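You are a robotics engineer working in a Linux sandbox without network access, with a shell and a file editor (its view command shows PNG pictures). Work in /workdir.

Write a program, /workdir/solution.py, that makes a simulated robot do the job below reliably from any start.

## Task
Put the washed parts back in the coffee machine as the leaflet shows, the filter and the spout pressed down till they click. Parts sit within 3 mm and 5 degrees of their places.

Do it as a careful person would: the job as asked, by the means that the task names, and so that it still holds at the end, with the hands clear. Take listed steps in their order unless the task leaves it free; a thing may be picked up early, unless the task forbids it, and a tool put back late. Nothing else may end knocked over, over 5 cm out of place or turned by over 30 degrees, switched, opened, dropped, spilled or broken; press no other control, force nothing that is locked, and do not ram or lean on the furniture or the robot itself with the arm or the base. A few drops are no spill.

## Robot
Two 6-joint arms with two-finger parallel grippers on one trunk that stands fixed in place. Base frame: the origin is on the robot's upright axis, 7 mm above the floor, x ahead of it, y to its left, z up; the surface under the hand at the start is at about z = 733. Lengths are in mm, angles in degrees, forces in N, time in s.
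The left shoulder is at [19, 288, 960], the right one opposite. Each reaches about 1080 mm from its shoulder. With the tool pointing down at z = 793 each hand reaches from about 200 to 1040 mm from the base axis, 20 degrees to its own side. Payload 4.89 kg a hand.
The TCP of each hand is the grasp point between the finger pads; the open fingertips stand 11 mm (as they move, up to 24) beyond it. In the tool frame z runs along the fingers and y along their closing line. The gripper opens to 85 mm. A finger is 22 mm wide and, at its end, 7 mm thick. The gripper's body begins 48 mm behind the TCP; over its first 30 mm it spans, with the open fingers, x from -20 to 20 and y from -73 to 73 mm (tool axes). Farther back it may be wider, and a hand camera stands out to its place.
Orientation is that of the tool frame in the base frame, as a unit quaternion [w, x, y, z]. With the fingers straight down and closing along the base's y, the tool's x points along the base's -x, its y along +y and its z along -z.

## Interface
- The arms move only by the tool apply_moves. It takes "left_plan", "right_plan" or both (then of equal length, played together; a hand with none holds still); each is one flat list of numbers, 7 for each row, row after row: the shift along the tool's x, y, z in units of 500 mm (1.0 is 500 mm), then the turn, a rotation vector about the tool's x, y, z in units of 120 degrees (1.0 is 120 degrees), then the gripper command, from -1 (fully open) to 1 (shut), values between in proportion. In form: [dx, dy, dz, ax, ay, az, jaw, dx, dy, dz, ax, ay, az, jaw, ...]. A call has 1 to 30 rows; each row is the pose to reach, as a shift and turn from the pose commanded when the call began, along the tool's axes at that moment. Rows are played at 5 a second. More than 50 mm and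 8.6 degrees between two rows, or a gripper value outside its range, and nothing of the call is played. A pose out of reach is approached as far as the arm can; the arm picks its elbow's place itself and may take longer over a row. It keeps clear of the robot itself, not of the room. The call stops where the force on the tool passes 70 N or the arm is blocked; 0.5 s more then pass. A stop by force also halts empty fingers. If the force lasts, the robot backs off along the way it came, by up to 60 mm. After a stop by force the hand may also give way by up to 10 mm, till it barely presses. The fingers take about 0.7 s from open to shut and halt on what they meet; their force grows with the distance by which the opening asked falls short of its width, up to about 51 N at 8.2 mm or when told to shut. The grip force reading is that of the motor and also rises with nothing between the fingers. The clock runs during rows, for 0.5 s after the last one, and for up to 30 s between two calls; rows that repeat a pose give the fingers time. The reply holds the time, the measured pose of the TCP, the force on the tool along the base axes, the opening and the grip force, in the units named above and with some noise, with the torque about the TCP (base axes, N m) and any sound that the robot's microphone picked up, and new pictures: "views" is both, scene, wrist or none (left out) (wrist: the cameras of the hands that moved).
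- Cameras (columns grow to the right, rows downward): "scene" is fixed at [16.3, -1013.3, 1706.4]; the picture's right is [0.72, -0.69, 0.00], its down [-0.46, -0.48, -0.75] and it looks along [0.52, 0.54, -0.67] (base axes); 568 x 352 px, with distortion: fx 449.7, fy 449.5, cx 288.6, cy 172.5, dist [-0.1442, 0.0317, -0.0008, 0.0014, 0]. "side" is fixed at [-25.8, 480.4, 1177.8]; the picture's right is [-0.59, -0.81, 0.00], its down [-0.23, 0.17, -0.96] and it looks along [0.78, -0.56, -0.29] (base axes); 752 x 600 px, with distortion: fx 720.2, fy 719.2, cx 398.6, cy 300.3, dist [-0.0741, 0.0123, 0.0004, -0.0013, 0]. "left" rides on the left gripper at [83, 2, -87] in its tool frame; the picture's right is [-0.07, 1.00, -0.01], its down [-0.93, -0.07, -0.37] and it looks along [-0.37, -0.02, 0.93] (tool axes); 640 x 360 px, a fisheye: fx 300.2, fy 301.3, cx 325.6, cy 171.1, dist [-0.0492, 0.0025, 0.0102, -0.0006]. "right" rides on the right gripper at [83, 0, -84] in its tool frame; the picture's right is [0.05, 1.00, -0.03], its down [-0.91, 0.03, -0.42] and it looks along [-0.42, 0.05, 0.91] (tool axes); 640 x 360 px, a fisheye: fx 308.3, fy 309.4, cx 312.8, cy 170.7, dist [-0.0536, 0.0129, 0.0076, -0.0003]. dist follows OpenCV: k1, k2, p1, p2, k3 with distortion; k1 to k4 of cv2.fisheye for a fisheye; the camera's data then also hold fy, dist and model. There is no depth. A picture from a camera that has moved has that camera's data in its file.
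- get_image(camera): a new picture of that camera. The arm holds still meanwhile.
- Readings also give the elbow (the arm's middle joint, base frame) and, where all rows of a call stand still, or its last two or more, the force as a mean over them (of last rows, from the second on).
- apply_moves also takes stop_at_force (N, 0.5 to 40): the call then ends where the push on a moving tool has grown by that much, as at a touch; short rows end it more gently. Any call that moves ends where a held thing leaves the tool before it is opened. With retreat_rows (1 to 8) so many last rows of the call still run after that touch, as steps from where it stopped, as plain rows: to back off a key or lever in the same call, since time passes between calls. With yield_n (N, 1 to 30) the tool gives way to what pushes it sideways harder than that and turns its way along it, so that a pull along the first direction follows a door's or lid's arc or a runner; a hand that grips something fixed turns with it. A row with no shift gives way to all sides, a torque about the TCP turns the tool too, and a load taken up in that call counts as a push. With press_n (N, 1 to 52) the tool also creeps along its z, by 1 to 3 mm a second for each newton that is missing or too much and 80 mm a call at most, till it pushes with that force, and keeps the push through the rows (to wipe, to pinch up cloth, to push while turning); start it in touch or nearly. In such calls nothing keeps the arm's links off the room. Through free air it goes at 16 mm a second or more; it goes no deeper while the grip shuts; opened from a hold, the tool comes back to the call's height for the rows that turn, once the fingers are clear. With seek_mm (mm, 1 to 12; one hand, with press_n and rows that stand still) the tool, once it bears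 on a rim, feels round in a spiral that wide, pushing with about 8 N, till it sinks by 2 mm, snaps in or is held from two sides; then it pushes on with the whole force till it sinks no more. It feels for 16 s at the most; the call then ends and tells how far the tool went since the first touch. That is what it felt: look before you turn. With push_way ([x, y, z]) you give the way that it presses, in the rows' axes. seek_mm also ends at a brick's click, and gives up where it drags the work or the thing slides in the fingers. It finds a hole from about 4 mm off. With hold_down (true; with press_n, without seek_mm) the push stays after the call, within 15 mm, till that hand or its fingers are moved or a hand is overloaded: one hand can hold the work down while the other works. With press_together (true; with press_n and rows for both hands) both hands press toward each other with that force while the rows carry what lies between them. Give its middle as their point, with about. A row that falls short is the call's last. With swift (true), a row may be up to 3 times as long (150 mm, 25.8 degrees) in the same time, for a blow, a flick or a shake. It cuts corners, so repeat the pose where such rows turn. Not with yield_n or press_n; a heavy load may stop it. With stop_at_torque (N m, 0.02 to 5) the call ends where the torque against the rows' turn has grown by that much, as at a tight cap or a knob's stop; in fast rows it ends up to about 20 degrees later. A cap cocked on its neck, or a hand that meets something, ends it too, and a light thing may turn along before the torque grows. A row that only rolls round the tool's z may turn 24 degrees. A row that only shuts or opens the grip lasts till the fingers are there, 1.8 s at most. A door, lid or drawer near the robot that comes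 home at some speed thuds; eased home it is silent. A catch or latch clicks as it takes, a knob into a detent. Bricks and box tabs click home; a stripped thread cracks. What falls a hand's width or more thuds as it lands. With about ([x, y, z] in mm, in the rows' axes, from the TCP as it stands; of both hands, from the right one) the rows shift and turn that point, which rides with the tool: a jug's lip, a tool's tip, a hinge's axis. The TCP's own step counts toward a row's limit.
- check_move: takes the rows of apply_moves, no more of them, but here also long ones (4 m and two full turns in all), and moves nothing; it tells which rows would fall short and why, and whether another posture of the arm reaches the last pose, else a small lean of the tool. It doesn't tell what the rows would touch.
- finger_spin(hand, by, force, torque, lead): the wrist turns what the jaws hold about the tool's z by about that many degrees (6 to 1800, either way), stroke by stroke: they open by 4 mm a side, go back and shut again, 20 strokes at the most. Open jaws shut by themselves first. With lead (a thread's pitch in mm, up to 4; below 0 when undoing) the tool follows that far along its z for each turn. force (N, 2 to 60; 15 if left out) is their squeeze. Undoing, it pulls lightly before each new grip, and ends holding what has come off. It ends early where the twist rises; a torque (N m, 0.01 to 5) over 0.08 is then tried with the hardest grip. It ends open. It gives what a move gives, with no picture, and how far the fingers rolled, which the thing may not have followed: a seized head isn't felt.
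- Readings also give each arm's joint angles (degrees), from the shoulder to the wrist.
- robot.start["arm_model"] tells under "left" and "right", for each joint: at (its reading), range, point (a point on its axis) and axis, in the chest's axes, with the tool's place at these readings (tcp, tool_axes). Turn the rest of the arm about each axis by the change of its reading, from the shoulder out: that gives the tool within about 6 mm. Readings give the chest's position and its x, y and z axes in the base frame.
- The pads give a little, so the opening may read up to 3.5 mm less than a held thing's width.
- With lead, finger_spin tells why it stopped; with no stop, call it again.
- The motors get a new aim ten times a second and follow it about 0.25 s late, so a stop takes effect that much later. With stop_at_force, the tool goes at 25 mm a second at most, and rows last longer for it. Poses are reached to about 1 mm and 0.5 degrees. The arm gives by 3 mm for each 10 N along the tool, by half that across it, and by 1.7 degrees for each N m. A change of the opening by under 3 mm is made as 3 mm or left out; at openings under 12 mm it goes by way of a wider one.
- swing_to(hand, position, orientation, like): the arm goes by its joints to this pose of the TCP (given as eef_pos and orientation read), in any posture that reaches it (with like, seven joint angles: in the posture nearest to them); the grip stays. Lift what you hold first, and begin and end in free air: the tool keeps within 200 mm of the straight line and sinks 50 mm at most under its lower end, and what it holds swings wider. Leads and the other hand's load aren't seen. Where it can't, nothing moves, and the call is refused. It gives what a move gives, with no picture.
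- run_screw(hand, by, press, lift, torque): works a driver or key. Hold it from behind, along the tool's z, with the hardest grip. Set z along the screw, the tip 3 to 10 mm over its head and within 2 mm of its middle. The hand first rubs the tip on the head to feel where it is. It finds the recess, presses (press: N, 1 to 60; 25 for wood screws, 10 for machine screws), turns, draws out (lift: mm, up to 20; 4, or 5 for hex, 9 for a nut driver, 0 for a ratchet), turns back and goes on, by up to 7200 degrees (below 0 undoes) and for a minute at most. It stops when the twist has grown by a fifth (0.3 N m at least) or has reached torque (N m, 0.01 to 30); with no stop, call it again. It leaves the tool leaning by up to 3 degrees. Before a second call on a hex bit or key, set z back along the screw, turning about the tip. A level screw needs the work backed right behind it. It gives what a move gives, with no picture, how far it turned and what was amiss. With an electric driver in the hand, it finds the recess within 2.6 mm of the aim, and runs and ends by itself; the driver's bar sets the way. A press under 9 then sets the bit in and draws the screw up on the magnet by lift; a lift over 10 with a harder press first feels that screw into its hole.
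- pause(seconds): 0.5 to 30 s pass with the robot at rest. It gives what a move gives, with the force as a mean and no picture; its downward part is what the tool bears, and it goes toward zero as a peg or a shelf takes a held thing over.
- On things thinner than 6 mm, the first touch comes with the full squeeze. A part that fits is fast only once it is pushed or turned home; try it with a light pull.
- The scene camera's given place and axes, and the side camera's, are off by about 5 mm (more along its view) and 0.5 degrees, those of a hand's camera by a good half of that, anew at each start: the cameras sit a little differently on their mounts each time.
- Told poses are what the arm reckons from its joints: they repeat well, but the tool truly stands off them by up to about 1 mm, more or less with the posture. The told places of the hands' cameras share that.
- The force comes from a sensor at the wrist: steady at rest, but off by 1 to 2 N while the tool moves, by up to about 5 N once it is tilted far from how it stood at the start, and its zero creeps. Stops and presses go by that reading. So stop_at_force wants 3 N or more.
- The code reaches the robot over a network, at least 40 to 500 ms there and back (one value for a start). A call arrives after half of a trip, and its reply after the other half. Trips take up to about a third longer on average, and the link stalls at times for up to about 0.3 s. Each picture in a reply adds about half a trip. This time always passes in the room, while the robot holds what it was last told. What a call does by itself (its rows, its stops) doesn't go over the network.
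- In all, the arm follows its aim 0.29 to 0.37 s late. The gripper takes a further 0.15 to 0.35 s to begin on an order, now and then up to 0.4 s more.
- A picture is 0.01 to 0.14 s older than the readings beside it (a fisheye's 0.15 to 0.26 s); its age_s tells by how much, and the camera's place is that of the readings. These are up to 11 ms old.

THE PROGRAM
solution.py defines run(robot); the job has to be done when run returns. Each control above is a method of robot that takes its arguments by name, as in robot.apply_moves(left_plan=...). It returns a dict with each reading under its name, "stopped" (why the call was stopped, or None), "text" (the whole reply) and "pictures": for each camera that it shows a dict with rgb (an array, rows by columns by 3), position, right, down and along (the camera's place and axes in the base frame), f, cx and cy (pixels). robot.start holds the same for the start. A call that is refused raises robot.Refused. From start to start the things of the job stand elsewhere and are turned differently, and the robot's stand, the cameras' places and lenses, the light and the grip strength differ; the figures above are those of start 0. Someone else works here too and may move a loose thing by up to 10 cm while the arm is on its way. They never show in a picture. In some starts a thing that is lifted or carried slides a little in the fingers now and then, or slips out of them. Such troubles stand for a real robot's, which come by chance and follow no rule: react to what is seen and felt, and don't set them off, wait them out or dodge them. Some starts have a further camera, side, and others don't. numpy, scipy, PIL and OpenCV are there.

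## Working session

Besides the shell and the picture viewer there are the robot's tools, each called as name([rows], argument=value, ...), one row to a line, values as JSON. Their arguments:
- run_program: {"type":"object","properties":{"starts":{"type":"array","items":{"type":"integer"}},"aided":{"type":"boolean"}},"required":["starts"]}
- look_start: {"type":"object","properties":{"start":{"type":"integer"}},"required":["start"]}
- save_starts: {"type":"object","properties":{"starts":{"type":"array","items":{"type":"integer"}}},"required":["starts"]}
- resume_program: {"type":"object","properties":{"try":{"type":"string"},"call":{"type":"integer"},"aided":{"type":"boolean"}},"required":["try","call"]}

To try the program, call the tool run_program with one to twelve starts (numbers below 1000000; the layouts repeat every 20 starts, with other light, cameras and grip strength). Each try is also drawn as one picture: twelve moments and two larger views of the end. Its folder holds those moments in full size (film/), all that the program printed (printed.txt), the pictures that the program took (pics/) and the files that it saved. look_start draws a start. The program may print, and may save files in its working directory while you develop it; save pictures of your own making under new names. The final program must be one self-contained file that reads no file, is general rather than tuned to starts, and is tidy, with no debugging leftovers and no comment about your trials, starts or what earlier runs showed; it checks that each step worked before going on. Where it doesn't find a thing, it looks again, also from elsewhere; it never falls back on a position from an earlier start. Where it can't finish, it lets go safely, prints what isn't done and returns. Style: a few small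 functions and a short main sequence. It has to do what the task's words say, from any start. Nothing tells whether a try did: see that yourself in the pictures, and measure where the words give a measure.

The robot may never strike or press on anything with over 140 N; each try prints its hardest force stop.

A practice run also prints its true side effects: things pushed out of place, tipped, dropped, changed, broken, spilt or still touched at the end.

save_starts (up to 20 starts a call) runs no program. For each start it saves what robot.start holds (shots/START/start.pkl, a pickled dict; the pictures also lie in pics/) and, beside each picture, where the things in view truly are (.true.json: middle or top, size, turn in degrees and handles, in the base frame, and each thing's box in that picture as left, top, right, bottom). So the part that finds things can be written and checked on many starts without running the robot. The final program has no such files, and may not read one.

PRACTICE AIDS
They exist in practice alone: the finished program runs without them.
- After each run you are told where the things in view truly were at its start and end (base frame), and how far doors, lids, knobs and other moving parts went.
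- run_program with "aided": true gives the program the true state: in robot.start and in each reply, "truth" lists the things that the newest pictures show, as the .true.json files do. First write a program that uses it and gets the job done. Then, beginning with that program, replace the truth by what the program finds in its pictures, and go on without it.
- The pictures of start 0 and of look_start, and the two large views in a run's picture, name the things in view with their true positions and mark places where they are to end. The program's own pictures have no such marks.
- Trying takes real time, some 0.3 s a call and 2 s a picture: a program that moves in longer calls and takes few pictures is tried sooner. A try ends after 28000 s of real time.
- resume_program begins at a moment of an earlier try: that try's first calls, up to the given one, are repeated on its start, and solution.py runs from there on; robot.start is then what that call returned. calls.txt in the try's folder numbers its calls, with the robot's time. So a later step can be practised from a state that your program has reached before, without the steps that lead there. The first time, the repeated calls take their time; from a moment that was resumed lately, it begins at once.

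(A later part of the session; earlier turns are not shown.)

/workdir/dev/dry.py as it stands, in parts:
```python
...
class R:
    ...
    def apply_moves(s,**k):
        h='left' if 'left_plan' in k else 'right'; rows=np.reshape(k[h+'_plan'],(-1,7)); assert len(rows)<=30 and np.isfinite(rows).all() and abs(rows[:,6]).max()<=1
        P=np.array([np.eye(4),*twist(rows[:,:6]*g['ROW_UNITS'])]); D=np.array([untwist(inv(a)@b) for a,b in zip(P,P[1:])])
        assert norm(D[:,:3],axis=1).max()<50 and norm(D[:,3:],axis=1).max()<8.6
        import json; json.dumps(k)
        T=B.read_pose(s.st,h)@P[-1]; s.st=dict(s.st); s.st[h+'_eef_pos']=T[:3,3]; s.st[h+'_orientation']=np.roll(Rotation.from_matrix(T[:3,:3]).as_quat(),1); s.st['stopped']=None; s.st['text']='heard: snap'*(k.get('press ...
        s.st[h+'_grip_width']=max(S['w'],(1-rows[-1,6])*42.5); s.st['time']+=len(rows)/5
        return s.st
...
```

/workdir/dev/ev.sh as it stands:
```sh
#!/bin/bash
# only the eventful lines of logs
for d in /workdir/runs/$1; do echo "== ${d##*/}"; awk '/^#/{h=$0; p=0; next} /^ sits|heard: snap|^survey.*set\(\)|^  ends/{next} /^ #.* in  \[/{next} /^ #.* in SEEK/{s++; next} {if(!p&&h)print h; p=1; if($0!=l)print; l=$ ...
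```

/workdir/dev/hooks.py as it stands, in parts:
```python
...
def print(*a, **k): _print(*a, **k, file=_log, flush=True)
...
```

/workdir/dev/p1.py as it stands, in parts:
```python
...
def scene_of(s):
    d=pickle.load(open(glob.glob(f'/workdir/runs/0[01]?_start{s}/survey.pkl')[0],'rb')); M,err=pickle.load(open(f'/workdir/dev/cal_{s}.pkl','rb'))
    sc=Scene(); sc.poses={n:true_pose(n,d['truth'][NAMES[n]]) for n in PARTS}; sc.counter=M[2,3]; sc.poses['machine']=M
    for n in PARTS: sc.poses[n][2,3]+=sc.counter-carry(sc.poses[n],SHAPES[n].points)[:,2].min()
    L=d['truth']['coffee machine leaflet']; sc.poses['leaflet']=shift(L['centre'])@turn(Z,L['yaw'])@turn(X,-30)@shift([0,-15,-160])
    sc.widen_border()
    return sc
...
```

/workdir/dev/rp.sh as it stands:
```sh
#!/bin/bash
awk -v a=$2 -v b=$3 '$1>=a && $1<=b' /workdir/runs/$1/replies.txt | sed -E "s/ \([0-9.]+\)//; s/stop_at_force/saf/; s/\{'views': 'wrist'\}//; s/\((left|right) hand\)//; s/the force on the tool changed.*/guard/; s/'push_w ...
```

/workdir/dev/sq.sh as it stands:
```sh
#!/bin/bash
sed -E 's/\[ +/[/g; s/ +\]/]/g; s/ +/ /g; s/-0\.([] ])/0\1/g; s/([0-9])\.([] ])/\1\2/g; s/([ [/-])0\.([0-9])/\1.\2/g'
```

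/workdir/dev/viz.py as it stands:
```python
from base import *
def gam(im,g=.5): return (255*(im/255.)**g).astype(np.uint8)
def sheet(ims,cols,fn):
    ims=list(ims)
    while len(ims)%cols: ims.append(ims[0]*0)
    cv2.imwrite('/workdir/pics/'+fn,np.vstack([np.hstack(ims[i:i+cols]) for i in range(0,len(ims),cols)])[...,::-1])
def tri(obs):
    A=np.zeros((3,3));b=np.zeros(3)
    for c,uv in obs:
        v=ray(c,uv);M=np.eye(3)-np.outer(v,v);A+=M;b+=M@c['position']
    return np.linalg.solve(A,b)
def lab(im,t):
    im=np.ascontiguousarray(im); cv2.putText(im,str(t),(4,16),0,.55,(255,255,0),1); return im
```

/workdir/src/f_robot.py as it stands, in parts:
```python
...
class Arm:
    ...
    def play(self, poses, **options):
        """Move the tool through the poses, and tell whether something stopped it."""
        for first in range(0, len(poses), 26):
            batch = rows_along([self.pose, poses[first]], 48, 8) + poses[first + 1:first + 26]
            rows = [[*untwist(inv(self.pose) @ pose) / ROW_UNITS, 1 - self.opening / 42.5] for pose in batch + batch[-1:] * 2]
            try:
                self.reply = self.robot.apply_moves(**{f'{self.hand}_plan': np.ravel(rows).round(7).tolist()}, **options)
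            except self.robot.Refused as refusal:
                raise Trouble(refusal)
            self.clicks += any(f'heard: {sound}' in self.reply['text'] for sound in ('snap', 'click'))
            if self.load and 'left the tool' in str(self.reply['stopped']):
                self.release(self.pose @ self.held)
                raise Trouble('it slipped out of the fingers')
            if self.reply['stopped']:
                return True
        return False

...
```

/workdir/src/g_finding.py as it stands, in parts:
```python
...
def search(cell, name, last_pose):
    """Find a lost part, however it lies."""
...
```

run_program(starts=[122,130,133,127,121,237,238], aided=true)

```text
start 122: the program ran to its end; ended at 5438 s after 1461 calls; force stops 0; side effects: none; picture: runs/025_start122/film.png
truly, at the start (base frame, mm): capsule bin middle [666.0, 10.0, 782.0], turned 179.0 degrees; drip tray middle [678.0, -113.0, 759.0], turned 0.0 degrees; cup grid middle [807.0, -249.0, 756.0], turned 10.0 degrees; water tank middle [841.0, -362.0, 811.0], turned -79.0 degrees; tank lid middle [959.0, -193.0, 756.0], turned 70.0 degrees; milk frother jug middle [787.0, 303.0, 788.0], turned 164.0 degrees; frother whisk middle [704.0, 225.0, 781.0], turned -114.0 degrees; frother lid middle [954.0, 340.0, 763.0], turned 154.0 degrees; capsule holder middle [679.0, 338.0, 774.0], turned 147.0 degrees; water filter middle [694.0, 416.0, 765.0], turned -171.0 degrees; coffee spout middle [958.0, -342.0, 769.0], turned -161.0 degrees; orange tin lid middle [664.0, 540.0, 755.0], turned -70.0 degrees
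truly, at the end (base frame, mm): capsule bin middle [875.0, 11.0, 804.0], turned -84.0 degrees; drip tray middle [779.0, 1.0, 765.0], turned 96.0 degrees; cup grid middle [779.0, 1.0, 778.0], turned 96.0 degrees; water tank middle [923.0, -79.0, 821.0], turned -84.0 degrees; tank lid middle [955.0, -172.0, 756.0], turned 94.0 degrees; milk frother jug middle [897.0, 132.0, 810.0], turned -70.0 degrees; frother whisk middle [903.0, 117.0, 807.0], turned -25.0 degrees; frother lid middle [903.0, 117.0, 859.0], turned 97.0 degrees; capsule holder middle [930.0, 17.0, 906.0], turned -85.0 degrees; water filter middle [923.0, -79.0, 816.0], turned 111.0 degrees; coffee spout middle [834.0, 7.0, 889.0], turned -84.0 degrees; blind roller middle [235.0, -735.0, 776.0], turned -175.0 degrees; spring plug middle [489.0, -735.0, 774.0], turned -175.0 degrees; roller rest middle [235.0, -735.0, 754.0], turned -175.0 degrees; plug rest middle [490.0, -734.0, 756.0], turned 5.0 degrees

start 130: the program ran to its end; ended at 4784 s after 1452 calls; force stops 0; side effects: none; picture: runs/025_start130/film.png
truly, at the start (base frame, mm): capsule bin middle [953.0, 271.0, 778.0], turned -109.0 degrees; drip tray middle [843.0, 330.0, 755.0], turned 85.0 degrees; cup grid middle [930.0, -323.0, 751.0], turned 94.0 degrees; water tank middle [741.0, -514.0, 806.0], turned 18.0 degrees; tank lid middle [802.0, -345.0, 751.0], turned 174.0 degrees; milk frother jug middle [871.0, 161.0, 784.0], turned 131.0 degrees; frother whisk middle [704.0, 315.0, 777.0], turned 47.0 degrees; frother lid middle [759.0, -201.0, 759.0], turned 120.0 degrees; capsule holder middle [642.0, 219.0, 770.0], turned 17.0 degrees; water filter middle [640.0, -227.0, 761.0], turned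 59.0 degrees; coffee spout middle [679.0, 79.0, 765.0], turned 52.0 degrees; coffee machine middle [860.0, -59.0, 825.0], turned -78.0 degrees; orange tin lid middle [691.0, 454.0, 751.0], turned -93.0 degrees
truly, at the end (base frame, mm): capsule bin middle [879.0, -62.0, 800.0], turned -78.0 degrees; drip tray middle [787.0, -82.0, 761.0], turned 102.0 degrees; cup grid middle [787.0, -83.0, 773.0], turned 103.0 degrees; water tank middle [938.0, -146.0, 816.0], turned 102.0 degrees; tank lid middle [938.0, -146.0, 880.0], turned 102.0 degrees; milk frother jug middle [892.0, 63.0, 806.0], turned -78.0 degrees; frother whisk middle [895.0, 46.0, 803.0], turned 37.0 degrees; frother lid middle [896.0, 47.0, 855.0], turned 146.0 degrees; capsule holder middle [934.0, -50.0, 902.0], turned -79.0 degrees; water filter middle [1047.0, -223.0, 761.0], turned 171.0 degrees; coffee spout middle [840.0, -71.0, 885.0], turned -78.0 degrees; blind roller middle [219.0, -778.0, 772.0], turned -178.0 degrees; spring plug middle [473.0, -787.0, 769.0], turned -178.0 degrees; roller rest middle [219.0, -778.0, 749.0], turned -178.0 degrees; plug rest middle [474.0, -787.0, 752.0], turned 2.0 degrees

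start 133: the program ran to its end; ended at 4722 s after 1402 calls; force stops 0; side effects: none; picture: runs/025_start133/film.png
truly, at the start (base frame, mm): capsule bin middle [714.0, 211.0, 764.0], turned 85.0 degrees; drip tray middle [879.0, -536.0, 741.0], turned -60.0 degrees; cup grid middle [874.0, -364.0, 738.0], turned 55.0 degrees; water tank middle [932.0, -265.0, 793.0], turned -68.0 degrees; tank lid middle [744.0, -298.0, 738.0], turned -49.0 degrees; milk frother jug middle [956.0, 367.0, 770.0], turned -129.0 degrees; frother whisk middle [738.0, 355.0, 763.0], turned -47.0 degrees; frother lid middle [823.0, 336.0, 745.0], turned 88.0 degrees; capsule holder middle [839.0, 241.0, 756.0], turned -41.0 degrees; water filter middle [761.0, -423.0, 747.0], turned -173.0 degrees; coffee spout middle [710.0, 80.0, 751.0], turned -81.0 degrees; orange tin lid middle [751.0, 517.0, 737.0], turned -112.0 degrees
truly, at the end (base frame, mm): capsule bin middle [881.0, -43.0, 786.0], turned -78.0 degrees; drip tray middle [788.0, -62.0, 747.0], turned -78.0 degrees; cup grid middle [788.0, -62.0, 760.0], turned -78.0 degrees; water tank middle [939.0, -128.0, 803.0], turned -78.0 degrees; tank lid middle [946.0, -210.0, 738.0], turned -93.0 degrees; milk frother jug middle [895.0, 81.0, 792.0], turned -78.0 degrees; frother whisk middle [899.0, 65.0, 789.0], turned -179.0 degrees; frother lid middle [898.0, 65.0, 842.0], turned -10.0 degrees; capsule holder middle [935.0, -31.0, 888.0], turned -78.0 degrees; water filter middle [939.0, -128.0, 799.0], turned -161.0 degrees; coffee spout middle [841.0, -51.0, 872.0], turned -78.0 degrees; spring plug middle [431.0, -734.0, 756.0], turned 178.0 degrees; blind roller middle [178.0, -705.0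, 758.0], turned 178.0 degrees; plug rest middle [431.0, -734.0, 738.0], turned -2.0 degrees; roller rest middle [178.0, -705.0, 736.0], turned 178.0 degrees

start 127: the program ran to its end; ended at 3581 s after 1087 calls; force stops 0; side effects: none; picture: runs/025_start127/film.png
truly, at the start (base frame, mm): capsule bin middle [660.0, 30.0, 782.0], turned -2.0 degrees; drip tray middle [674.0, -114.0, 759.0], turned 10.0 degrees; cup grid middle [879.0, -513.0, 755.0], turned -36.0 degrees; water tank middle [926.0, 206.0, 810.0], turned 148.0 degrees; tank lid middle [740.0, -536.0, 755.0], turned 120.0 degrees; milk frother jug middle [826.0, -347.0, 788.0], turned 37.0 degrees; frother whisk middle [841.0, 303.0, 781.0], turned -105.0 degrees; frother lid middle [803.0, 183.0, 763.0], turned -59.0 degrees; capsule holder middle [728.0, 202.0, 774.0], turned -7.0 degrees; water filter middle [707.0, -276.0, 765.0], turned 35.0 degrees; coffee spout middle [727.0, 301.0, 769.0], turned -75.0 degrees
truly, at the end (base frame, mm): capsule bin middle [868.0, -68.0, 804.0], turned -68.0 degrees; drip tray middle [779.0, -103.0, 765.0], turned 112.0 degrees; cup grid middle [779.0, -103.0, 777.0], turned -69.0 degrees; water tank middle [938.0, -142.0, 820.0], turned 112.0 degrees; tank lid middle [939.0, -142.0, 884.0], turned 112.0 degrees; milk frother jug middle [860.0, 57.0, 810.0], turned -68.0 degrees; frother whisk middle [867.0, 42.0, 807.0], turned -92.0 degrees; frother lid middle [866.0, 42.0, 859.0], turned -98.0 degrees; capsule holder middle [920.0, -47.0, 906.0], turned -69.0 degrees; water filter middle [938.0, -142.0, 816.0], turned -157.0 degrees; coffee spout middle [830.0, -83.0, 889.0], turned -69.0 degrees; spring plug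 middle [388.0, -762.0, 773.0], turned 177.0 degrees; plug rest middle [389.0, -762.0, 755.0], turned -3.0 degrees; blind roller middle [136.0, -727.0, 775.0], turned 177.0 degrees; roller rest middle [136.0, -727.0, 753.0], turned 177.0 degrees

start 121: the program ran to its end; ended at 3161 s after 832 calls; force stops 0; side effects: none; picture: runs/025_start121/film.png
truly, at the start (base frame, mm): capsule bin middle [1039.0, 143.0, 779.0], turned 162.0 degrees; drip tray middle [894.0, -509.0, 756.0], turned -162.0 degrees; cup grid middle [654.0, -225.0, 753.0], turned -5.0 degrees; water tank middle [740.0, -496.0, 808.0], turned -72.0 degrees; tank lid middle [873.0, 323.0, 753.0], turned 47.0 degrees; milk frother jug middle [692.0, 12.0, 785.0], turned -155.0 degrees; frother whisk middle [677.0, -76.0, 778.0], turned -169.0 degrees; frother lid middle [627.0, -439.0, 760.0], turned -50.0 degrees; capsule holder middle [758.0, 74.0, 771.0], turned 106.0 degrees; water filter middle [800.0, -330.0, 762.0], turned -49.0 degrees; coffee spout middle [910.0, 108.0, 766.0], turned 178.0 degrees
truly, at the end (base frame, mm): capsule bin middle [865.0, -121.0, 801.0], turned -107.0 degrees; drip tray middle [773.0, -94.0, 762.0], turned -108.0 degrees; cup grid middle [773.0, -94.0, 775.0], turned 72.0 degrees; water tank middle [874.0, -223.0, 818.0], turned -107.0 degrees; tank lid middle [874.0, -223.0, 882.0], turned 73.0 degrees; milk frother jug middle [937.0, -19.0, 807.0], turned -107.0 degrees; frother whisk middle [932.0, -35.0, 804.0], turned -163.0 degrees; frother lid middle [932.0, -35.0, 857.0], turned 6.0 degrees; capsule holder middle [918.0, -139.0, 903.0], turned -107.0 degrees; water filter middle [874.0, -223.0, 813.0],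 turned 121.0 degrees; coffee spout middle [826.0, -110.0, 886.0], turned -108.0 degrees; spring plug middle [342.0, -770.0, 771.0], turned 173.0 degrees; plug rest middle [343.0, -770.0, 753.0], turned -7.0 degrees; blind roller middle [93.0, -720.0, 773.0], turned 173.0 degrees

start 237: the program ran to its end; ended at 2215 s after 643 calls; force stops 0; side effects: none; picture: runs/025_start237/film.png
truly, at the start (base frame, mm): capsule bin middle [652.0, -28.0, 778.0], turned -67.0 degrees; drip tray middle [788.0, -341.0, 755.0], turned -157.0 degrees; cup grid middle [653.0, -300.0, 751.0], turned -35.0 degrees; water tank middle [940.0, -312.0, 806.0], turned 85.0 degrees; tank lid middle [899.0, -442.0, 751.0], turned 81.0 degrees; milk frother jug middle [1051.0, 128.0, 784.0], turned 169.0 degrees; frother whisk middle [769.0, 294.0, 777.0], turned -127.0 degrees; frother lid middle [868.0, 399.0, 759.0], turned 175.0 degrees; capsule holder middle [722.0, 328.0, 770.0], turned -112.0 degrees; water filter middle [813.0, -255.0, 761.0], turned -175.0 degrees; coffee spout middle [769.0, 173.0, 765.0], turned -36.0 degrees
truly, at the end (base frame, mm): capsule bin middle [870.0, -57.0, 800.0], turned -68.0 degrees; drip tray middle [782.0, -92.0, 761.0], turned -68.0 degrees; cup grid middle [782.0, -92.0, 773.0], turned -69.0 degrees; water tank middle [941.0, -131.0, 816.0], turned 112.0 degrees; tank lid middle [941.0, -130.0, 880.0], turned 112.0 degrees; milk frother jug middle [862.0, 68.0, 806.0], turned -66.0 degrees; frother whisk middle [869.0, 53.0, 803.0], turned -115.0 degrees; frother lid middle [869.0, 53.0, 855.0], turned -42.0 degrees; capsule holder middle [923.0, -37.0, 902.0], turned -69.0 degrees; water filter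 middle [941.0, -131.0, 812.0], turned -27.0 degrees; coffee spout middle [833.0, -72.0, 885.0], turned -68.0 degrees; spring plug middle [394.0, -742.0, 769.0], turned 176.0 degrees; plug rest middle [395.0, -742.0, 751.0], turned -4.0 degrees; blind roller middle [143.0, -704.0, 771.0], turned 176.0 degrees; roller rest middle [143.0, -704.0, 749.0], turned 176.0 degrees

start 238: the program ran to its end; ended at 2825 s after 797 calls; force stops 0; side effects: none; picture: runs/025_start238/film.png
truly, at the start (base frame, mm): capsule bin middle [688.0, -20.0, 780.0], turned -68.0 degrees; drip tray middle [715.0, -351.0, 757.0], turned -5.0 degrees; cup grid middle [655.0, -143.0, 754.0], turned 14.0 degrees; water tank middle [888.0, -374.0, 809.0], turned -119.0 degrees; tank lid middle [668.0, -480.0, 754.0], turned 102.0 degrees; milk frother jug middle [708.0, 282.0, 786.0], turned -87.0 degrees; frother whisk middle [866.0, 214.0, 779.0], turned 73.0 degrees; frother lid middle [905.0, 70.0, 761.0], turned -111.0 degrees; capsule holder middle [993.0, 109.0, 772.0], turned 169.0 degrees; water filter middle [915.0, -516.0, 763.0], turned -100.0 degrees; coffee spout middle [699.0, 140.0, 767.0], turned 62.0 degrees; coffee machine middle [855.0, -129.0, 827.0], turned -113.0 degrees
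truly, at the end (base frame, mm): capsule bin middle [869.0, -143.0, 802.0], turned -113.0 degrees; drip tray middle [782.0, -106.0, 763.0], turned 67.0 degrees; cup grid middle [782.0, -106.0, 776.0], turned 67.0 degrees; water tank middle [867.0, -244.0, 819.0], turned 67.0 degrees; tank lid middle [867.0, -245.0, 883.0], turned 67.0 degrees; milk frother jug middle [951.0, -49.0, 808.0], turned -113.0 degrees; frother whisk middle [945.0, -64.0, 805.0], turned 43.0 degrees; frother lid middle [945.0, -64.0, 859.0], turned -110.0 degrees; capsule holder middle [920.0, -165.0, 904.0], turned -113.0 degrees; water filter middle [867.0, -244.0, 814.0], turned -112.0 degrees; coffee spout middle [832.0, -127.0, 887.0], turned -113.0 degrees; spring plug middle [347.0, -780.0, 772.0], turned 173.0 degrees; plug rest middle [347.0, -780.0, 754.0], turned -7.0 degrees; blind roller middle [97.0, -729.0, 774.0], turned 173.0 degrees
```

```bash
cd /workdir; dev/ev.sh '025_start122' 130 70
```

```text
== 025_start122
#84 t304 grid right w58 tilt 0>0 seat
 !#86 it is not where it was @move/pick/confirm
 rec #130 [191 -26 18] C 22.6
 search #88 grid [845.4 -208.4 755.5] up [0 0 1] ERR [.5 .5 -.5] tilt 0/0
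#189 t692 filter right w13 tilt 20>20 seat
DROP #201 filter h 108.0 of 160.0
 !#203 dropped @bring/travel/f
 rec #247 [294 3 18] C 13.2
 search #205 filter [871.9 -297.5 765.1] up [-1 0 0] ERR [-.1 .5 .1] tilt 90/90
#288 t1033 tank_lid right w58 tilt 10>10 seat
 [#298 heard: thud]
DROP #298 tank_lid h 110.0 of 160.0
 !#300 dropped @bring/travel/f
 rec #344 [198 122 14] C 15.8
 search #302 tank_lid [955.3 -172 755.6] up [0 0 1] ERR [0 -.3 -.4] tilt 0/0
 !#344 no way to take the tank_lid to its seat @move/plan/plan
 rec #388 [194 127 14] C 15.4
 search #346 tank_lid [955.1 -171.9 755.6] up [0 0 1] ERR [.1 -.1 -.4] tilt 0/0
 !#388 no way to take the tank_lid to its seat @move/plan/plan
 rec #432 [198 122 14] C 15.4
 search #390 tank_lid [955.1 -171.9 755.6] up [0 0 1] ERR [.1 -.2 -.4] tilt 0/0
 !#432 no way to take the tank_lid to its seat @move/plan/plan
 rec #476 [194 127 14] C 14.9
 search #434 tank_lid [955.1 -172 755.6] up [0 0 1] ERR [0 -.1 -.4] tilt 0/0
 !#476 no way to take the tank_lid to its seat @move/plan/plan
 rec #520 [198 122 14] C 15.1
 search #478 tank_lid [955.2 -172 755.7] up [0 0 1] ERR [0 .2 -.3] tilt 0/0
 !#520 no way to take the tank_lid to its seat @move/plan/plan
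 rec #564 [198 122 14] C 16.3
 search #522 tank_lid [955.2 -171.9 755.7] up [0 0 1] ERR [.1 -.2 -.3] tilt 0/0
 !#564 no way to take the tank_lid to its seat @move/plan/plan
 rec #608 [198 122 14] C 15.4
 search #566 tank_lid [955.1 -171.8 755.6] up [0 0 1] ERR [.2 -.1 -.4] tilt 0/0
 !#608 no way to take the tank_lid to its seat @move/plan/plan
 rec #652 [194 127 14] C 14.9
 search #610 tank_lid [955.2 -171.9 755.5] up [0 0 1] ERR [.1 -.2 -.5] tilt 0/0
 !#652 no way to take the tank_lid to its seat @move/plan/plan
 rec #696 [198 122 14] C 15.8
 search #654 tank_lid [955.1 -172 755.6] up [0 0 1] ERR [0 .1 -.4] tilt 0/0
 !#696 no way to take the tank_lid to its seat @move/plan/plan
 rec #740 [194 127 14] C 14.8
 search #698 tank_lid [955.1 -171.9 755.7] up [0 0 1] ERR [.1 -.1 -.3] tilt 0/0
 !#740 no way to take the tank_lid to its seat @move/plan/plan
 rec #783 [202 121 14] C 17.8
 search #742 tank_lid [955.1 -171.8 755.6] up [0 0 1] ERR [.2 -.1 -.4] tilt 0/0
 !#783 no way to take the tank_lid to its seat @move/plan/plan
 rec #827 [202 121 14] C 18.0
 search #786 tank_lid [955.1 -171.7 755.5] up [0 0 1] ERR [.3 -.2 -.5] tilt 0/0
 !#827 no way to take the tank_lid to its seat @move/plan/plan
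 rec #872 [198 122 14] C 16.6
 search #830 tank_lid [955.1 -172 755.6] up [0 0 1] ERR [0 -.1 -.4] tilt 0/0
 !#872 no way to take the tank_lid to its seat @move/plan/plan
 !#874 the tank_lid is not in its seat: no way to take the tank_lid to its seat @run/_run/install
GIVEN UP the tank_lid is not in its seat: no way to take the tank_lid to its seat
#894 t3329 whisk left w12 tilt 10>10 seat
DROP #904 whisk h 50.0 of 130.0
 !#906 dropped @bring/travel/f
 rec #952 [-125 -66 13] C 5.4
 rec #965 [-101 -1 52] C 4.9
 rec #981 [173 142 14] C 2.0
 rec #995 [223 106 14] C -2.1
 rec #1010 [-463 37 14] C -5.6
 search #908 whisk [769.8 124.5 759.7] up [-1 0 -.2] ERR [-.6 .5 -.1] tilt 100/99
#1051 t3920 frother_lid left w22 tilt 10>10 seat
DROP #1061 frother_lid h 70.0 of 130.0
 !#1063 dropped @bring/travel/f
 rec #1109 [-205 -13 14] C 16.4
 search #1065 frother_lid [812 231.1 763.2] up [0 0 1] ERR [-.1 -.1 .2] tilt 0/0
#1130 t4192 holder left w22 tilt 30>30 seat
DROP #1142 holder h 75.0 of 190.0
```

```bash
cd /workdir; cat > dev/ev.py <<'EOF'
"""ev.py RUNGLOB [first [last]] : eventful log lines, compact"""
import sys,glob,re
lo,hi=(list(map(int,sys.argv[2:]))+[0,9999][len(sys.argv)-2:])[:2]
for d in sorted(glob.glob('/workdir/runs/'+sys.argv[1])):
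    out=[]; head=None; k=0; seeks=0; same=0; lastT=None
    for l in open(d+'/log.txt').read().split('\n'):
        m=re.search(r'#(\d+)',l); k=int(m[1]) if m else k
        l=re.sub(r'-?0\.(?=[ \]])','0',l); l=re.sub(r'\.(?=[ \]])','',l); l=re.sub(r'\s+',' ',l).replace('[ ','[').replace(' ]',']'); l=re.sub(r'(?<![\d])0\.','.',l)
        if not l or not lo<=k<=hi: continue
        if l.startswith('#'): head=re.sub(r' t\d+| tilt','',l).replace(' right ',' R ').replace(' left ',' L '); same=0; lastT=None; out+=['\n'+head]*('*' in l); head=None if '*' in l else head; continue
        if l.startswith(' sits') or 'heard: snap' in l or l.startswith('survey') and 'set()' in l or 'dropped @' in l: continue
        if re.match(r' #.* in (SEEK )?\[',l): seeks+='SEEK' in l; continue
        if l.startswith(' !'):
            t=l.split(' ',2)[2]; same=same+1 if t==lastT else 0; lastT=t; l=re.sub(r'@.*/(\w+/\w+)$',r'@\1',l)
        if same: out+=['+']*l.startswith(' !'); continue
        if 'left the tool' in l or 'the held thing' in l: continue
        l=re.sub(r' rec #\d+ \[.*\] C',' C',l); l=re.sub(r' real .*','',l)
        if l.startswith(' search'):
            m=re.match(r' search #\d+ \w+ \[(.*?)\] up (\[.*?\])(?: ERR \[(.*?)\] tilt (.*))?',l); l=' at '+','.join(str(round(float(x))) for x in m[1].split())+(f' e{sum(float(x)**2 for x in m[3].split())**.5:.1f} t{m[4]}' if m[3] else ' up'+m[2])+';'
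        if head: out.append('\n'+head); head=None
        out.append(l if l[0]==' ' else ' '+l)
    print('==',d.split('/')[-1],'seeks',seeks,''.join(out))
EOF
python3 dev/ev.py '025_start122' 1130;  python3 dev/ev.py '025_start1[23][0137]'; python3 dev/ev.py '025_start2*'
```

```text
== 025_start122 seeks 1 
#1130 holder L w22 30>30 seat DROP #1142 holder h 75.0 of 190.0 C 10.8 at 782,66,767 e0.9 t90/90;
#1190 holder L *w22 0>0 [784 249 767]
#1245 spout R w36 10>10 seat !#1256 it slipped out of the fingers @f/play C 13.3 at 922,-282,766 e0.4 t90/90;
#1327 spout R w36 32>30 seat ASKEW [1.7 10.1] .39 ERR [-.2 -1 11.4] tilt 0/45 ASKEW [3.7 4.4] .27 ERR [-.2 -.9 11.4] tilt 0/45
#1354 spout L w36 4>0 seat !#1360 it is not where it was @pick/confirm C -11.8 C 10.9 at 834,7,877 e1.2 t44/45;
#1429 spout L w36 44>0 seat ASKEW [1.2 5] .69 ERR [.4 -.8 -.6] tilt 0/2 calls 1461 sim 5438.2
== 025_start121 seeks 1 
#172 filter R w13 0>0 seat DROP #183 filter h 57.0 of 160.0 C 12.4 at 852,-280,799 e0.9 t0/0;
#257 tank_lid L w58 40>40 seat DROP #269 tank_lid h 70.0 of 160.0 C 14.5 at 740,-165,753 e1.0 t0/0;
#357 whisk L w12 20>20 seat DROP #367 whisk h 55.0 of 130.0 C 4.9 C 3.1 C -30.6 C 1.3 C .8 at 790,-37,756 e1.5 t100/99;
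#469 whisk L *w12 35>70 [805 -5 745]
#504 frother_lid R w22 20>20 seat DROP #517 frother_lid h 60.0 of 130.0 C 13.2 at 724,-166,760 e0.5 t0/0;
#583 holder R w6 20>20 seat DROP #593 holder h 50.0 of 190.0 C 12.9 at 832,9,771 e0.9 t0/0;
#672 spout L w36 10>10 seat DROP #682 spout h 97.0 of 190.0 C 14.3 at 793,60,766 e128.6 t180/0;
#736 spout R w36 40>77 [728 -237 781] !#752 it is not where it was @set_down/confirm C 15.1 at 735,-248,766 e0.4 t0/0;
#802 spout R w36 0>0 seat calls 832 sim 3160.8
== 025_start127 seeks 3 
#59 tray R w58 0>0 seat !#65 it is not where it was @pick/confirm C 19.5 at 662,-56,758 e1.3 t0/0;
#130 grid R w58 0>0 seat ASKEW [3.4 .7] .64 ERR [.4 -1.2 .2] tilt 0/0
#156 tank L *w3 32>32 seat
#181 filter R w34 30>60 [760 -245 748] !#195 plan must be a list of 7 to 210 entries @f/play C -15.7 C 12.6 at 706,-279,764 e1.3 t90/90;
#273 filter R w13 20>20 seat !#283 it slipped out of the fingers @slide/play C 13.1 at 760,-244,799 e2.8 t0/0;
#353 tank_lid R w58 10>10 seat DROP #363 tank_lid h 56.0 of 160.0 C 15.5 at 959,-257,754 e1.8 t0/0;
#450 whisk L w12 10>10 seat DROP #462 whisk h 98.0 of 130.0 C 4.4 C 5.0 C -8.9 C 1.8 C -26.1 at 892,160,759 e1.1 t100/99;
#565 whisk L w12 50>50 [715 10 748] !#570 it is not where it was @pick/confirm C 3.9 C 4.2 C -8.3 C .9 C -10.5 at 892,160,759 e0.9 t100/99;
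#672 whisk L w12 50>50 [715 10 748] !#678 it is not where it was @pick/confirm C 3.6 C 2.4 C -7.1 C -4.7 C -27.7 at 892,160,759 e1.1 t100/99;
#816 frother_lid L w22 10>10 seat DROP #826 frother_lid h 50.0 of 130.0 C 14.5 at 775,92,762 e1.6 t0/0;
#894 holder R w22 20>20 seat DROP #907 holder h 104.0 of 190.0 C 9.0 at 682,-42,761 e1.3 t146/145;
#996 spout L w36 10>10 seat DROP #1006 spout h 60.0 of 190.0 C 11.5 at 750,-51,768 e1.2 t0/0;
#1059 spout R w36 0>0 seat calls 1086 sim 3580.8
== 025_start130 seeks 0 
#142 filter R w13 20>20 seat [#153 heard: thud] DROP #153 filter h 92.0 of 160.0 C 12.1 at 1047,-222,761 e0.5 t90/90; !#200 no way to take the filter to its seat @plan/plan C 12.6 at 1047,-222,761 e0.5 t90/90;+++++++++++ !#696 the filter is not in its seat: no way to take the filter to its seat @_run/install GIVEN UP the filter is not in its seat: no way to take the filter to its seat
#696 tank_lid R w58 10>10 seat !#701 it is not where it was @pick/confirm C 4.3 C 14.3 at 802,-345,751 e0.3 t0/0;
#759 tank_lid R w58 10>10 seat !#764 it is not where it was @pick/confirm C 5.7 C 13.3 at 802,-344,752 e0.7 t0/0;
#824 tank_lid R w58 10>10 seat DROP #834 tank_lid h 89.0 of 160.0 C 9.2 C 11.6 at 943,-244,752 e0.6 t0/0;
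#935 whisk L w12 10>10 seat DROP #946 whisk h 66.0 of 130.0 C 3.5 C 4.8 C 2.6 C -34.4 C -31.5 at 825,143,755 e0.5 t100/99;
#1085 frother_lid L w22 10>10 seat DROP #1095 frother_lid h 50.0 of 130.0 C 16.0 at 792,22,759 e0.7 t0/0;
#1164 holder R w22 20>20 seat DROP #1178 holder h 100.0 of 190.0 C .4 C 10.2 at 771,15,763 e1.3 t90/90;
#1285 spout R w36 0>0 seat DROP #1298 spout h 60.0 of 190.0 C 13.8 at 709,50,765 e110.3 t180/1;
#1352 spout L w36 60>57 [702 77 779] !#1367 it is not where it was @set_down/confirm C 15.6 at 696,88,765 e1.4 t0/0;
#1420 spout R w36 0>0 seat calls 1452 sim 4784.4
== 025_start133 seeks 0 
#82 grid R w58 0>0 seat !#92 it slipped out of the fingers @slide/play C 2.5 C 26.4 at 874,-363,737 e0.9 t0/0;
#205 filter R w13 20>20 seat DROP #215 filter h 75.0 of 160.0 C 11.9 at 934,-186,784 e0.6 t0/0;
#287 tank_lid R w58 10>10 seat [#297 heard: thud] DROP #297 tank_lid h 123.0 of 160.0 C 15.0 at 946,-210,738 e0.7 t0/0; !#343 no way to take the tank_lid to its seat @plan/plan C 15.6 at 946,-210,738 e0.7 t0/0;++++++++++++ !#873 the tank_lid is not in its seat: no way to take the tank_lid to its seat @_run/install GIVEN UP the tank_lid is not in its seat: no way to take the tank_lid to its seat
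#894 whisk L w12 10>10 seat DROP #904 whisk h 50.0 of 130.0 C -.5 C 4.1 C -2.2 C 4.3 C -32.0 at 843,125,763 e0.3 t0/0;
#1028 frother_lid L w22 10>10 seat DROP #1038 frother_lid h 78.0 of 130.0 C 14.8 at 940,142,756 e0.8 t29/27;
#1107 holder R w22 30>30 seat DROP #1120 holder h 58.0 of 190.0 C -2.2 C 8.9 at 770,51,749 e0.7 t90/90;
#1240 spout R w36 0>0 seat [#1251 heard: thud] DROP #1251 spout h 90.0 of 190.0 C 13.1 at 764,69,751 e0.8 t180/180;
#1304 spout R w36 40>77 [835 -316 766] !#1321 it is not where it was @set_down/confirm C 12.4 at 835,-329,751 e0.1 t0/0;
#1372 spout R w36 0>0 seat calls 1402 sim 4722.2
== 025_start237 seeks 0 
#37 bin R w10 10>10 seat DROP #47 bin h 34.0 of 34.0 C 15.9 at 763,-87,790 e0.7 t0/0;
#114 tray R w58 0>0 seat DROP #125 tray h 50.0 of 50.0 C 19.8 at 751,-221,755 e0.5 t0/0;
#190 grid R w58 0>0 seat DROP #201 grid h 40.0 of 50.0 C 25.9 at 764,-185,751 e1.0 t0/0;
#267 tank R w3 10>10 seat DROP #277 tank h 27.0 of 50.0 C 8.3 C 17.3 at 1000,-212,807 e0.9 t0/0;
#432 jug L w70 10>10 seat DROP #444 jug h 50.0 of 50.0 C 19.4 at 862,68,806 e1.2 t0/0;
#517 frother_lid L w22 0>0 seat !#520 it is not where it was @pick/confirm C 16.4 at 789,351,759 e0.3 t0/0;
#613 spout R w36 10>10 seat calls 643 sim 2214.9
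== 025_start238 seeks 0 
#37 bin R w10 10>10 seat DROP #47 bin h 40.0 of 40.0 C 17.2 at 731,-65,790 e1.1 t19/18;
#114 tray R w58 0>0 seat !#115 plan must be a list of 7 to 210 entries @follow/play C -39.4 C 20.5 at 715,-350,758 e1.2 t0/0;
#173 tray R w58 0>0 seat DROP #184 tray h 40.0 of 40.0 C 15.6 at 752,-169,758 e1.3 t0/0;
#251 grid R w58 0>0 seat DROP #262 grid h 30.0 of 50.0 C 21.6 at 717,-159,754 e0.4 t0/0;
#328 tank R w3 0>0 seat DROP #339 tank h 50.0 of 50.0 C 15.1 !#398 the right arm was held up @f/follow C 20.1 at 786,-370,776 e0.9 t90/90;
#528 jug R w5 10>10 seat DROP #539 jug h 28.0 of 50.0 C -16.5 C 17.0 at 838,0,787 e0.9 t0/0;
#644 frother_lid R w22 20>20 seat !#649 it is not where it was @pick/confirm C 15.4 at 877,122,762 e0.6 t0/0;
#765 spout R w36 0>0 seat calls 796 sim 2824.9
```

```bash
cd /workdir; dev/rp.sh 025_start238 113 117 330; echo; dev/rp.sh 025_start127 191 197 330; echo; dev/rp.sh 025_start238 396 399 330; grep -h "its limit\|fell short\|short of" runs/025*/replies.txt | wc -l; grep -h -o "stopped in row [0-9]* ([a-z]* hand): [a-zA-Z ]*" runs/025*/replies.txt | sed -E 's/.*hand\): //' | sort | uniq -c
```

```text
113 406.0 travel/f/follow  [833.7 -39.6 876.2] F [-4.2 1.2 0.2] w 85.0 elbow 41.4
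114 407.5 _v/view/picture  [833.7 -39.8 876.2] F [-4.2 0.7 0.2] w 85.0 elbow 41.4
115 410.9 travel/f/follow  [834.3 -48.4 993.9] F [-4.0 0.8 0.4] w 74.2 elbow 36.1 right hand out of reach approached as far as the arm can: row 7 (row 7: the arm would meet the robots body; short by 4.0 mm and 2.0 degrees)
116 413.0 travel/f/follow  [330.1 600.2 1130.4] F [0.0 -0.7 -0.6] w 85.3 elbow 116.7
117 419.5 travel/f/follow  [358.5 -619.0 1145.0] F [0.0 -0.3 0.5] w 74.2 elbow 107.0

191 633.1 move/pick/grip  [698.3 -281.7 774.6] F [0.6 0.6 1.6] w 34.0 elbow 70.5
192 635.2 set_down/bring/slide saf: 20 [698.4 -281.7 794.9] F [0.8 0.8 -0.1] w 34.0 elbow 70.0
193 642.4 bring/travel/f  [758.2 -385.1 856.1] F [1.3 1.5 -0.3] w 33.6 elbow 57.9
194 648.8 bring/travel/f  [741.5 -500.3 885.3] F [1.2 2.5 -0.1] w 33.6 elbow 11.7
195 650.1 bring/travel/f  [742.8 -499.5 888.8] F [0.6 3.2 0.6] w 33.6 elbow 10.2 right hand out of reach approached as far as the arm can: row 3 (row 3: the arm would meet the robots body; short by 1.0 mm and 4.0 degrees)
196 651.4 set_down/bring/slide saf: 20 [742.7 -499.6 889.7] F [1.4 3.0 0.3] w 33.6 elbow 10.1 right hand out of reach approached as far as the arm can: row 2 (row 2: the arm would meet the robots body; short by 7.0 mm and 0.0 degrees)
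197 658.0 travel/f/follow  [746.7 -343.9 846.0] F [0.8 0.7 0.7] w 33.6 elbow 45.3

396 1404.3 travel/f/follow  [870.1 -243.2 923.1] F [-0.5 -0.1 0.4] w 85.3 elbow 35.3
397 1405.8 _v/view/picture  [870.1 -243.2 923.0] F [-0.2 -0.3 -0.1] w 85.3 elbow 35.3
398 1409.4 travel/f/follow  [796.4 -284.9 902.1] F [-3.4 -1.8 16.1] w 84.2 elbow 96.2
399 1411.3 travel/f/follow  [329.2 600.6 1130.1] F [0.3 -1.0 0.1] w 85.3 elbow 117.0
0
      2 it sank and bears again
     98 the force on the tool changed by as much as was asked
      3 the held thing left the tool
```

```bash
cd /workdir; grep -h "out of reach" runs/0{18,19,23,25}*/replies.txt | sed -E 's/\([0-9.]+\) //; s/\{.*\}//; s/F \[.*\] w//; s/hand out of reach, approached as far as the arm can//' | cut -c1-210 | head -20; cat dev/off.py | head -50; grep -n "#39\|#38" runs/025_start238/log.txt
```

```text
60 191.7 view_from/travel/follow  [762.1, -182.1, 985.1]  84.8 elbow 17.1 left : row 26 (row 26: the arm would meet the robot's body; short by 6.0 mm and 3.0 degrees)
61 193.5 travel/travel/follow  [764.1, -178.5, 986.7]  84.8 elbow 17.7 left : row 2 (row 2: the arm would meet the robot's body; short by 9.0 mm and 2.0 degrees)
264 733.5 _v/view/picture  [859.2, -251.7, 874.6]  85.3 elbow 59.5 right : row 1 (row 1: the arm can't take that pose from this posture; short by 0.0 mm and 3.0 degrees)
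138 470.9 bring/travel/follow  [737.6, -499.3, 876.8]  34.0 elbow 19.5 right : row 17 (row 17: the arm would meet the robot's body; short by 8.0 mm and 5.0 degrees)
139 472.3 set_down/bring/slide  [737.3, -499.1, 880.5]  34.0 elbow 19.4 right : row 2 (row 2: the arm would meet the robot's body; short by 4.0 mm and 0.0 degrees)
155 528.0 bring/travel/follow  [744.7, -518.3, 867.6]  33.5 elbow 15.5 right : row 14 (row 14: the arm would meet the robot's body; short by 1.0 mm and 4.0 degrees)
156 529.6 set_down/bring/slide  [744.9, -518.2, 872.5]  33.5 elbow 15.5 right : row 3 (row 3: the arm would meet the robot's body; short by 7.0 mm and 0.0 degrees)
171 581.1 bring/travel/follow  [727.1, -464.8, 918.1]  33.2 elbow 18.4 right : row 25 (row 25: the arm would meet the robot's body; short by 1.0 mm and 4.0 degrees)
172 582.5 set_down/bring/slide  [727.2, -464.9, 919.8]  33.2 elbow 18.3 right : row 2 (row 2: the arm would meet the robot's body; short by 6.0 mm and 0.0 degrees)
188 639.0 bring/travel/follow  [746.4, -526.4, 866.8]  33.5 elbow 11.3 right : row 12 (row 12: the arm would meet the robot's body; short by 1.0 mm and 5.0 degrees)
189 640.2 set_down/bring/slide  [746.3, -526.5, 866.6]  33.5 elbow 11.3 right : row 1 (row 1: the arm would meet the robot's body; short by 4.0 mm and 0.0 degrees)
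205 696.1 bring/travel/follow  [739.3, -501.0, 867.1]  33.2 elbow 14.6 right : row 23 (row 23: the arm would meet the robot's body; short by 8.0 mm and 5.0 degrees)
206 697.3 set_down/bring/slide  [739.6, -500.8, 868.1]  33.2 elbow 14.6 right : row 1 (row 1: the arm would meet the robot's body; short by 4.0 mm and 0.0 degrees)
221 748.1 bring/travel/follow  [747.2, -501.1, 865.8]  33.2 elbow 11.0 right : row 22 (row 22: the arm would meet the robot's body; short by 1.0 mm and 4.0 degrees)
222 749.6 set_down/bring/slide  [747.2, -501.1, 868.0]  33.2 elbow 10.9 right : row 2 (row 2: the arm would meet the robot's body; short by 6.0 mm and 0.0 degrees)
237 799.0 bring/travel/follow  [730.4, -491.6, 866.3]  33.2 elbow 23.4 right : row 22 (row 22: the arm would meet the robot's body; short by 5.0 mm and 2.0 degrees)
238 800.3 set_down/bring/slide  [730.4, -491.7, 866.2]  33.2 elbow 23.4 right : row 1 (row 1: the arm would meet the robot's body; short by 4.0 mm and 0.0 degrees)
254 856.9 bring/travel/follow  [744.8, -527.7, 866.9]  33.2 elbow 14.2 right : row 12 (row 12: the arm would meet the robot's body; short by 1.0 mm and 5.0 degrees)
255 858.4 set_down/bring/slide  [744.7, -527.6, 872.7]  33.2 elbow 14.0 right : row 3 (row 3: the arm would meet the robot's body; short by 6.0 mm and 0.0 degrees)
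272 918.8 bring/travel/follow  [739.8, -509.1, 866.9]  33.2 elbow 16.8 right : row 11 (row 11: the arm would meet the robot's body; short by 1.0 mm and 5.0 degrees)
"""offline helpers: load src as a module, survey data as Views, truth as poses"""
import glob,pickle,sys,time
exec(''.join(open(f).read() for f in sorted(glob.glob('/workdir/src/*.py'))))
import base as B
from viz import sheet,lab,gam
NAMES=dict(bin='capsule bin',tray='drip tray',grid='cup grid',tank='water tank',filter='water filter',tank_lid='tank lid',jug='milk frother jug',whisk='frother whisk',frother_lid='frother lid',holder='capsule holder',spout='coffee spout',machine='coffee machine')
def true_pose(n,t):
    R=turn(Z,t['yaw'])@turn(Y,t['tilt']); return shift(t['centre'])@R@shift(-SHAPES[n].centre)
def survey_data(s):
    d=pickle.load(open(glob.glob(f'/workdir/runs/0[01]?_start{s}/survey.pkl')[0],'rb'))
    V=[View(c,c['hand'],B.cam_pose(c),[(finger_shape(85),c['tool']),(finger_shape(85),c['other'])]) for c in d['pics']]
    return d,V
def yaw_of(T): return np.degrees(np.arctan2(T[1,0],T[0,0]))
def draw(v,items,size=360,pad=14,things=()):
    uv=[v.outline(s,T,things)[1] for s,T in items]; u2=v.project(carry(items[0][1],items[0][0].points)).clip(0,[640,360])
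    m=(u2.min(0)+u2.max(0))/2; k=size/(np.ptp(u2,axis=0).max()+2*pad)
    im=cv2.warpAffine(gam(v.picture['rgb']),np.c_[np.eye(2)*k,size/2-m*k],(size,size),flags=cv2.INTER_CUBIC)
    for u,col in zip(uv,[(0,255,0),(255,0,0),(255,255,0),(0,255,255)]*9):
        for p in (u-m)*k+size/2: cv2.circle(im,tuple(int(round(x*16)) for x in np.clip(p,-999,9999)),9,col,-1,cv2.LINE_AA,4)
    return im
np.set_printoptions(precision=2,suppress=True,linewidth=200)
def calibrated(s):
    d,V=survey_data(s); M,err=pickle.load(open(f'/workdir/dev/cal_{s}.pkl','rb'))
    for v in V: v.pose=v.pose@err[v.hand]
    return d,V,M
def load_view(run,k):
    d=pickle.load(open(glob.glob(f'/workdir/runs/{run}/v{k:04d}.pkl')[0],'rb'))
    return d,View(d['pic'],d['hand'],d['pose'],[(finger_shape(w),T) for w,T in d['tools'].values()])
def scene_from(d):
    sc=Scene(); vars(sc).update(d['other']); sc.poses=dict(d['poses']); return sc
class FakeArm(Arm):
    pose=None; width=None
    def __init__(s,d,h): vars(s).update(d['arms'][h]); s.width,s.pose=d['tools'][h]
def cell_from(d):
    c=Cell.__new__(Cell); Scene.__init__(c); vars(c).update(d['other']); c.poses=dict(d['poses']); c.arms={h:FakeArm(d,h) for h in SIDE}; return c
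34:  rec #386 [119. 132.  77.] C 15.1
35: !#398 the right arm was held up @travel/f/follow
```

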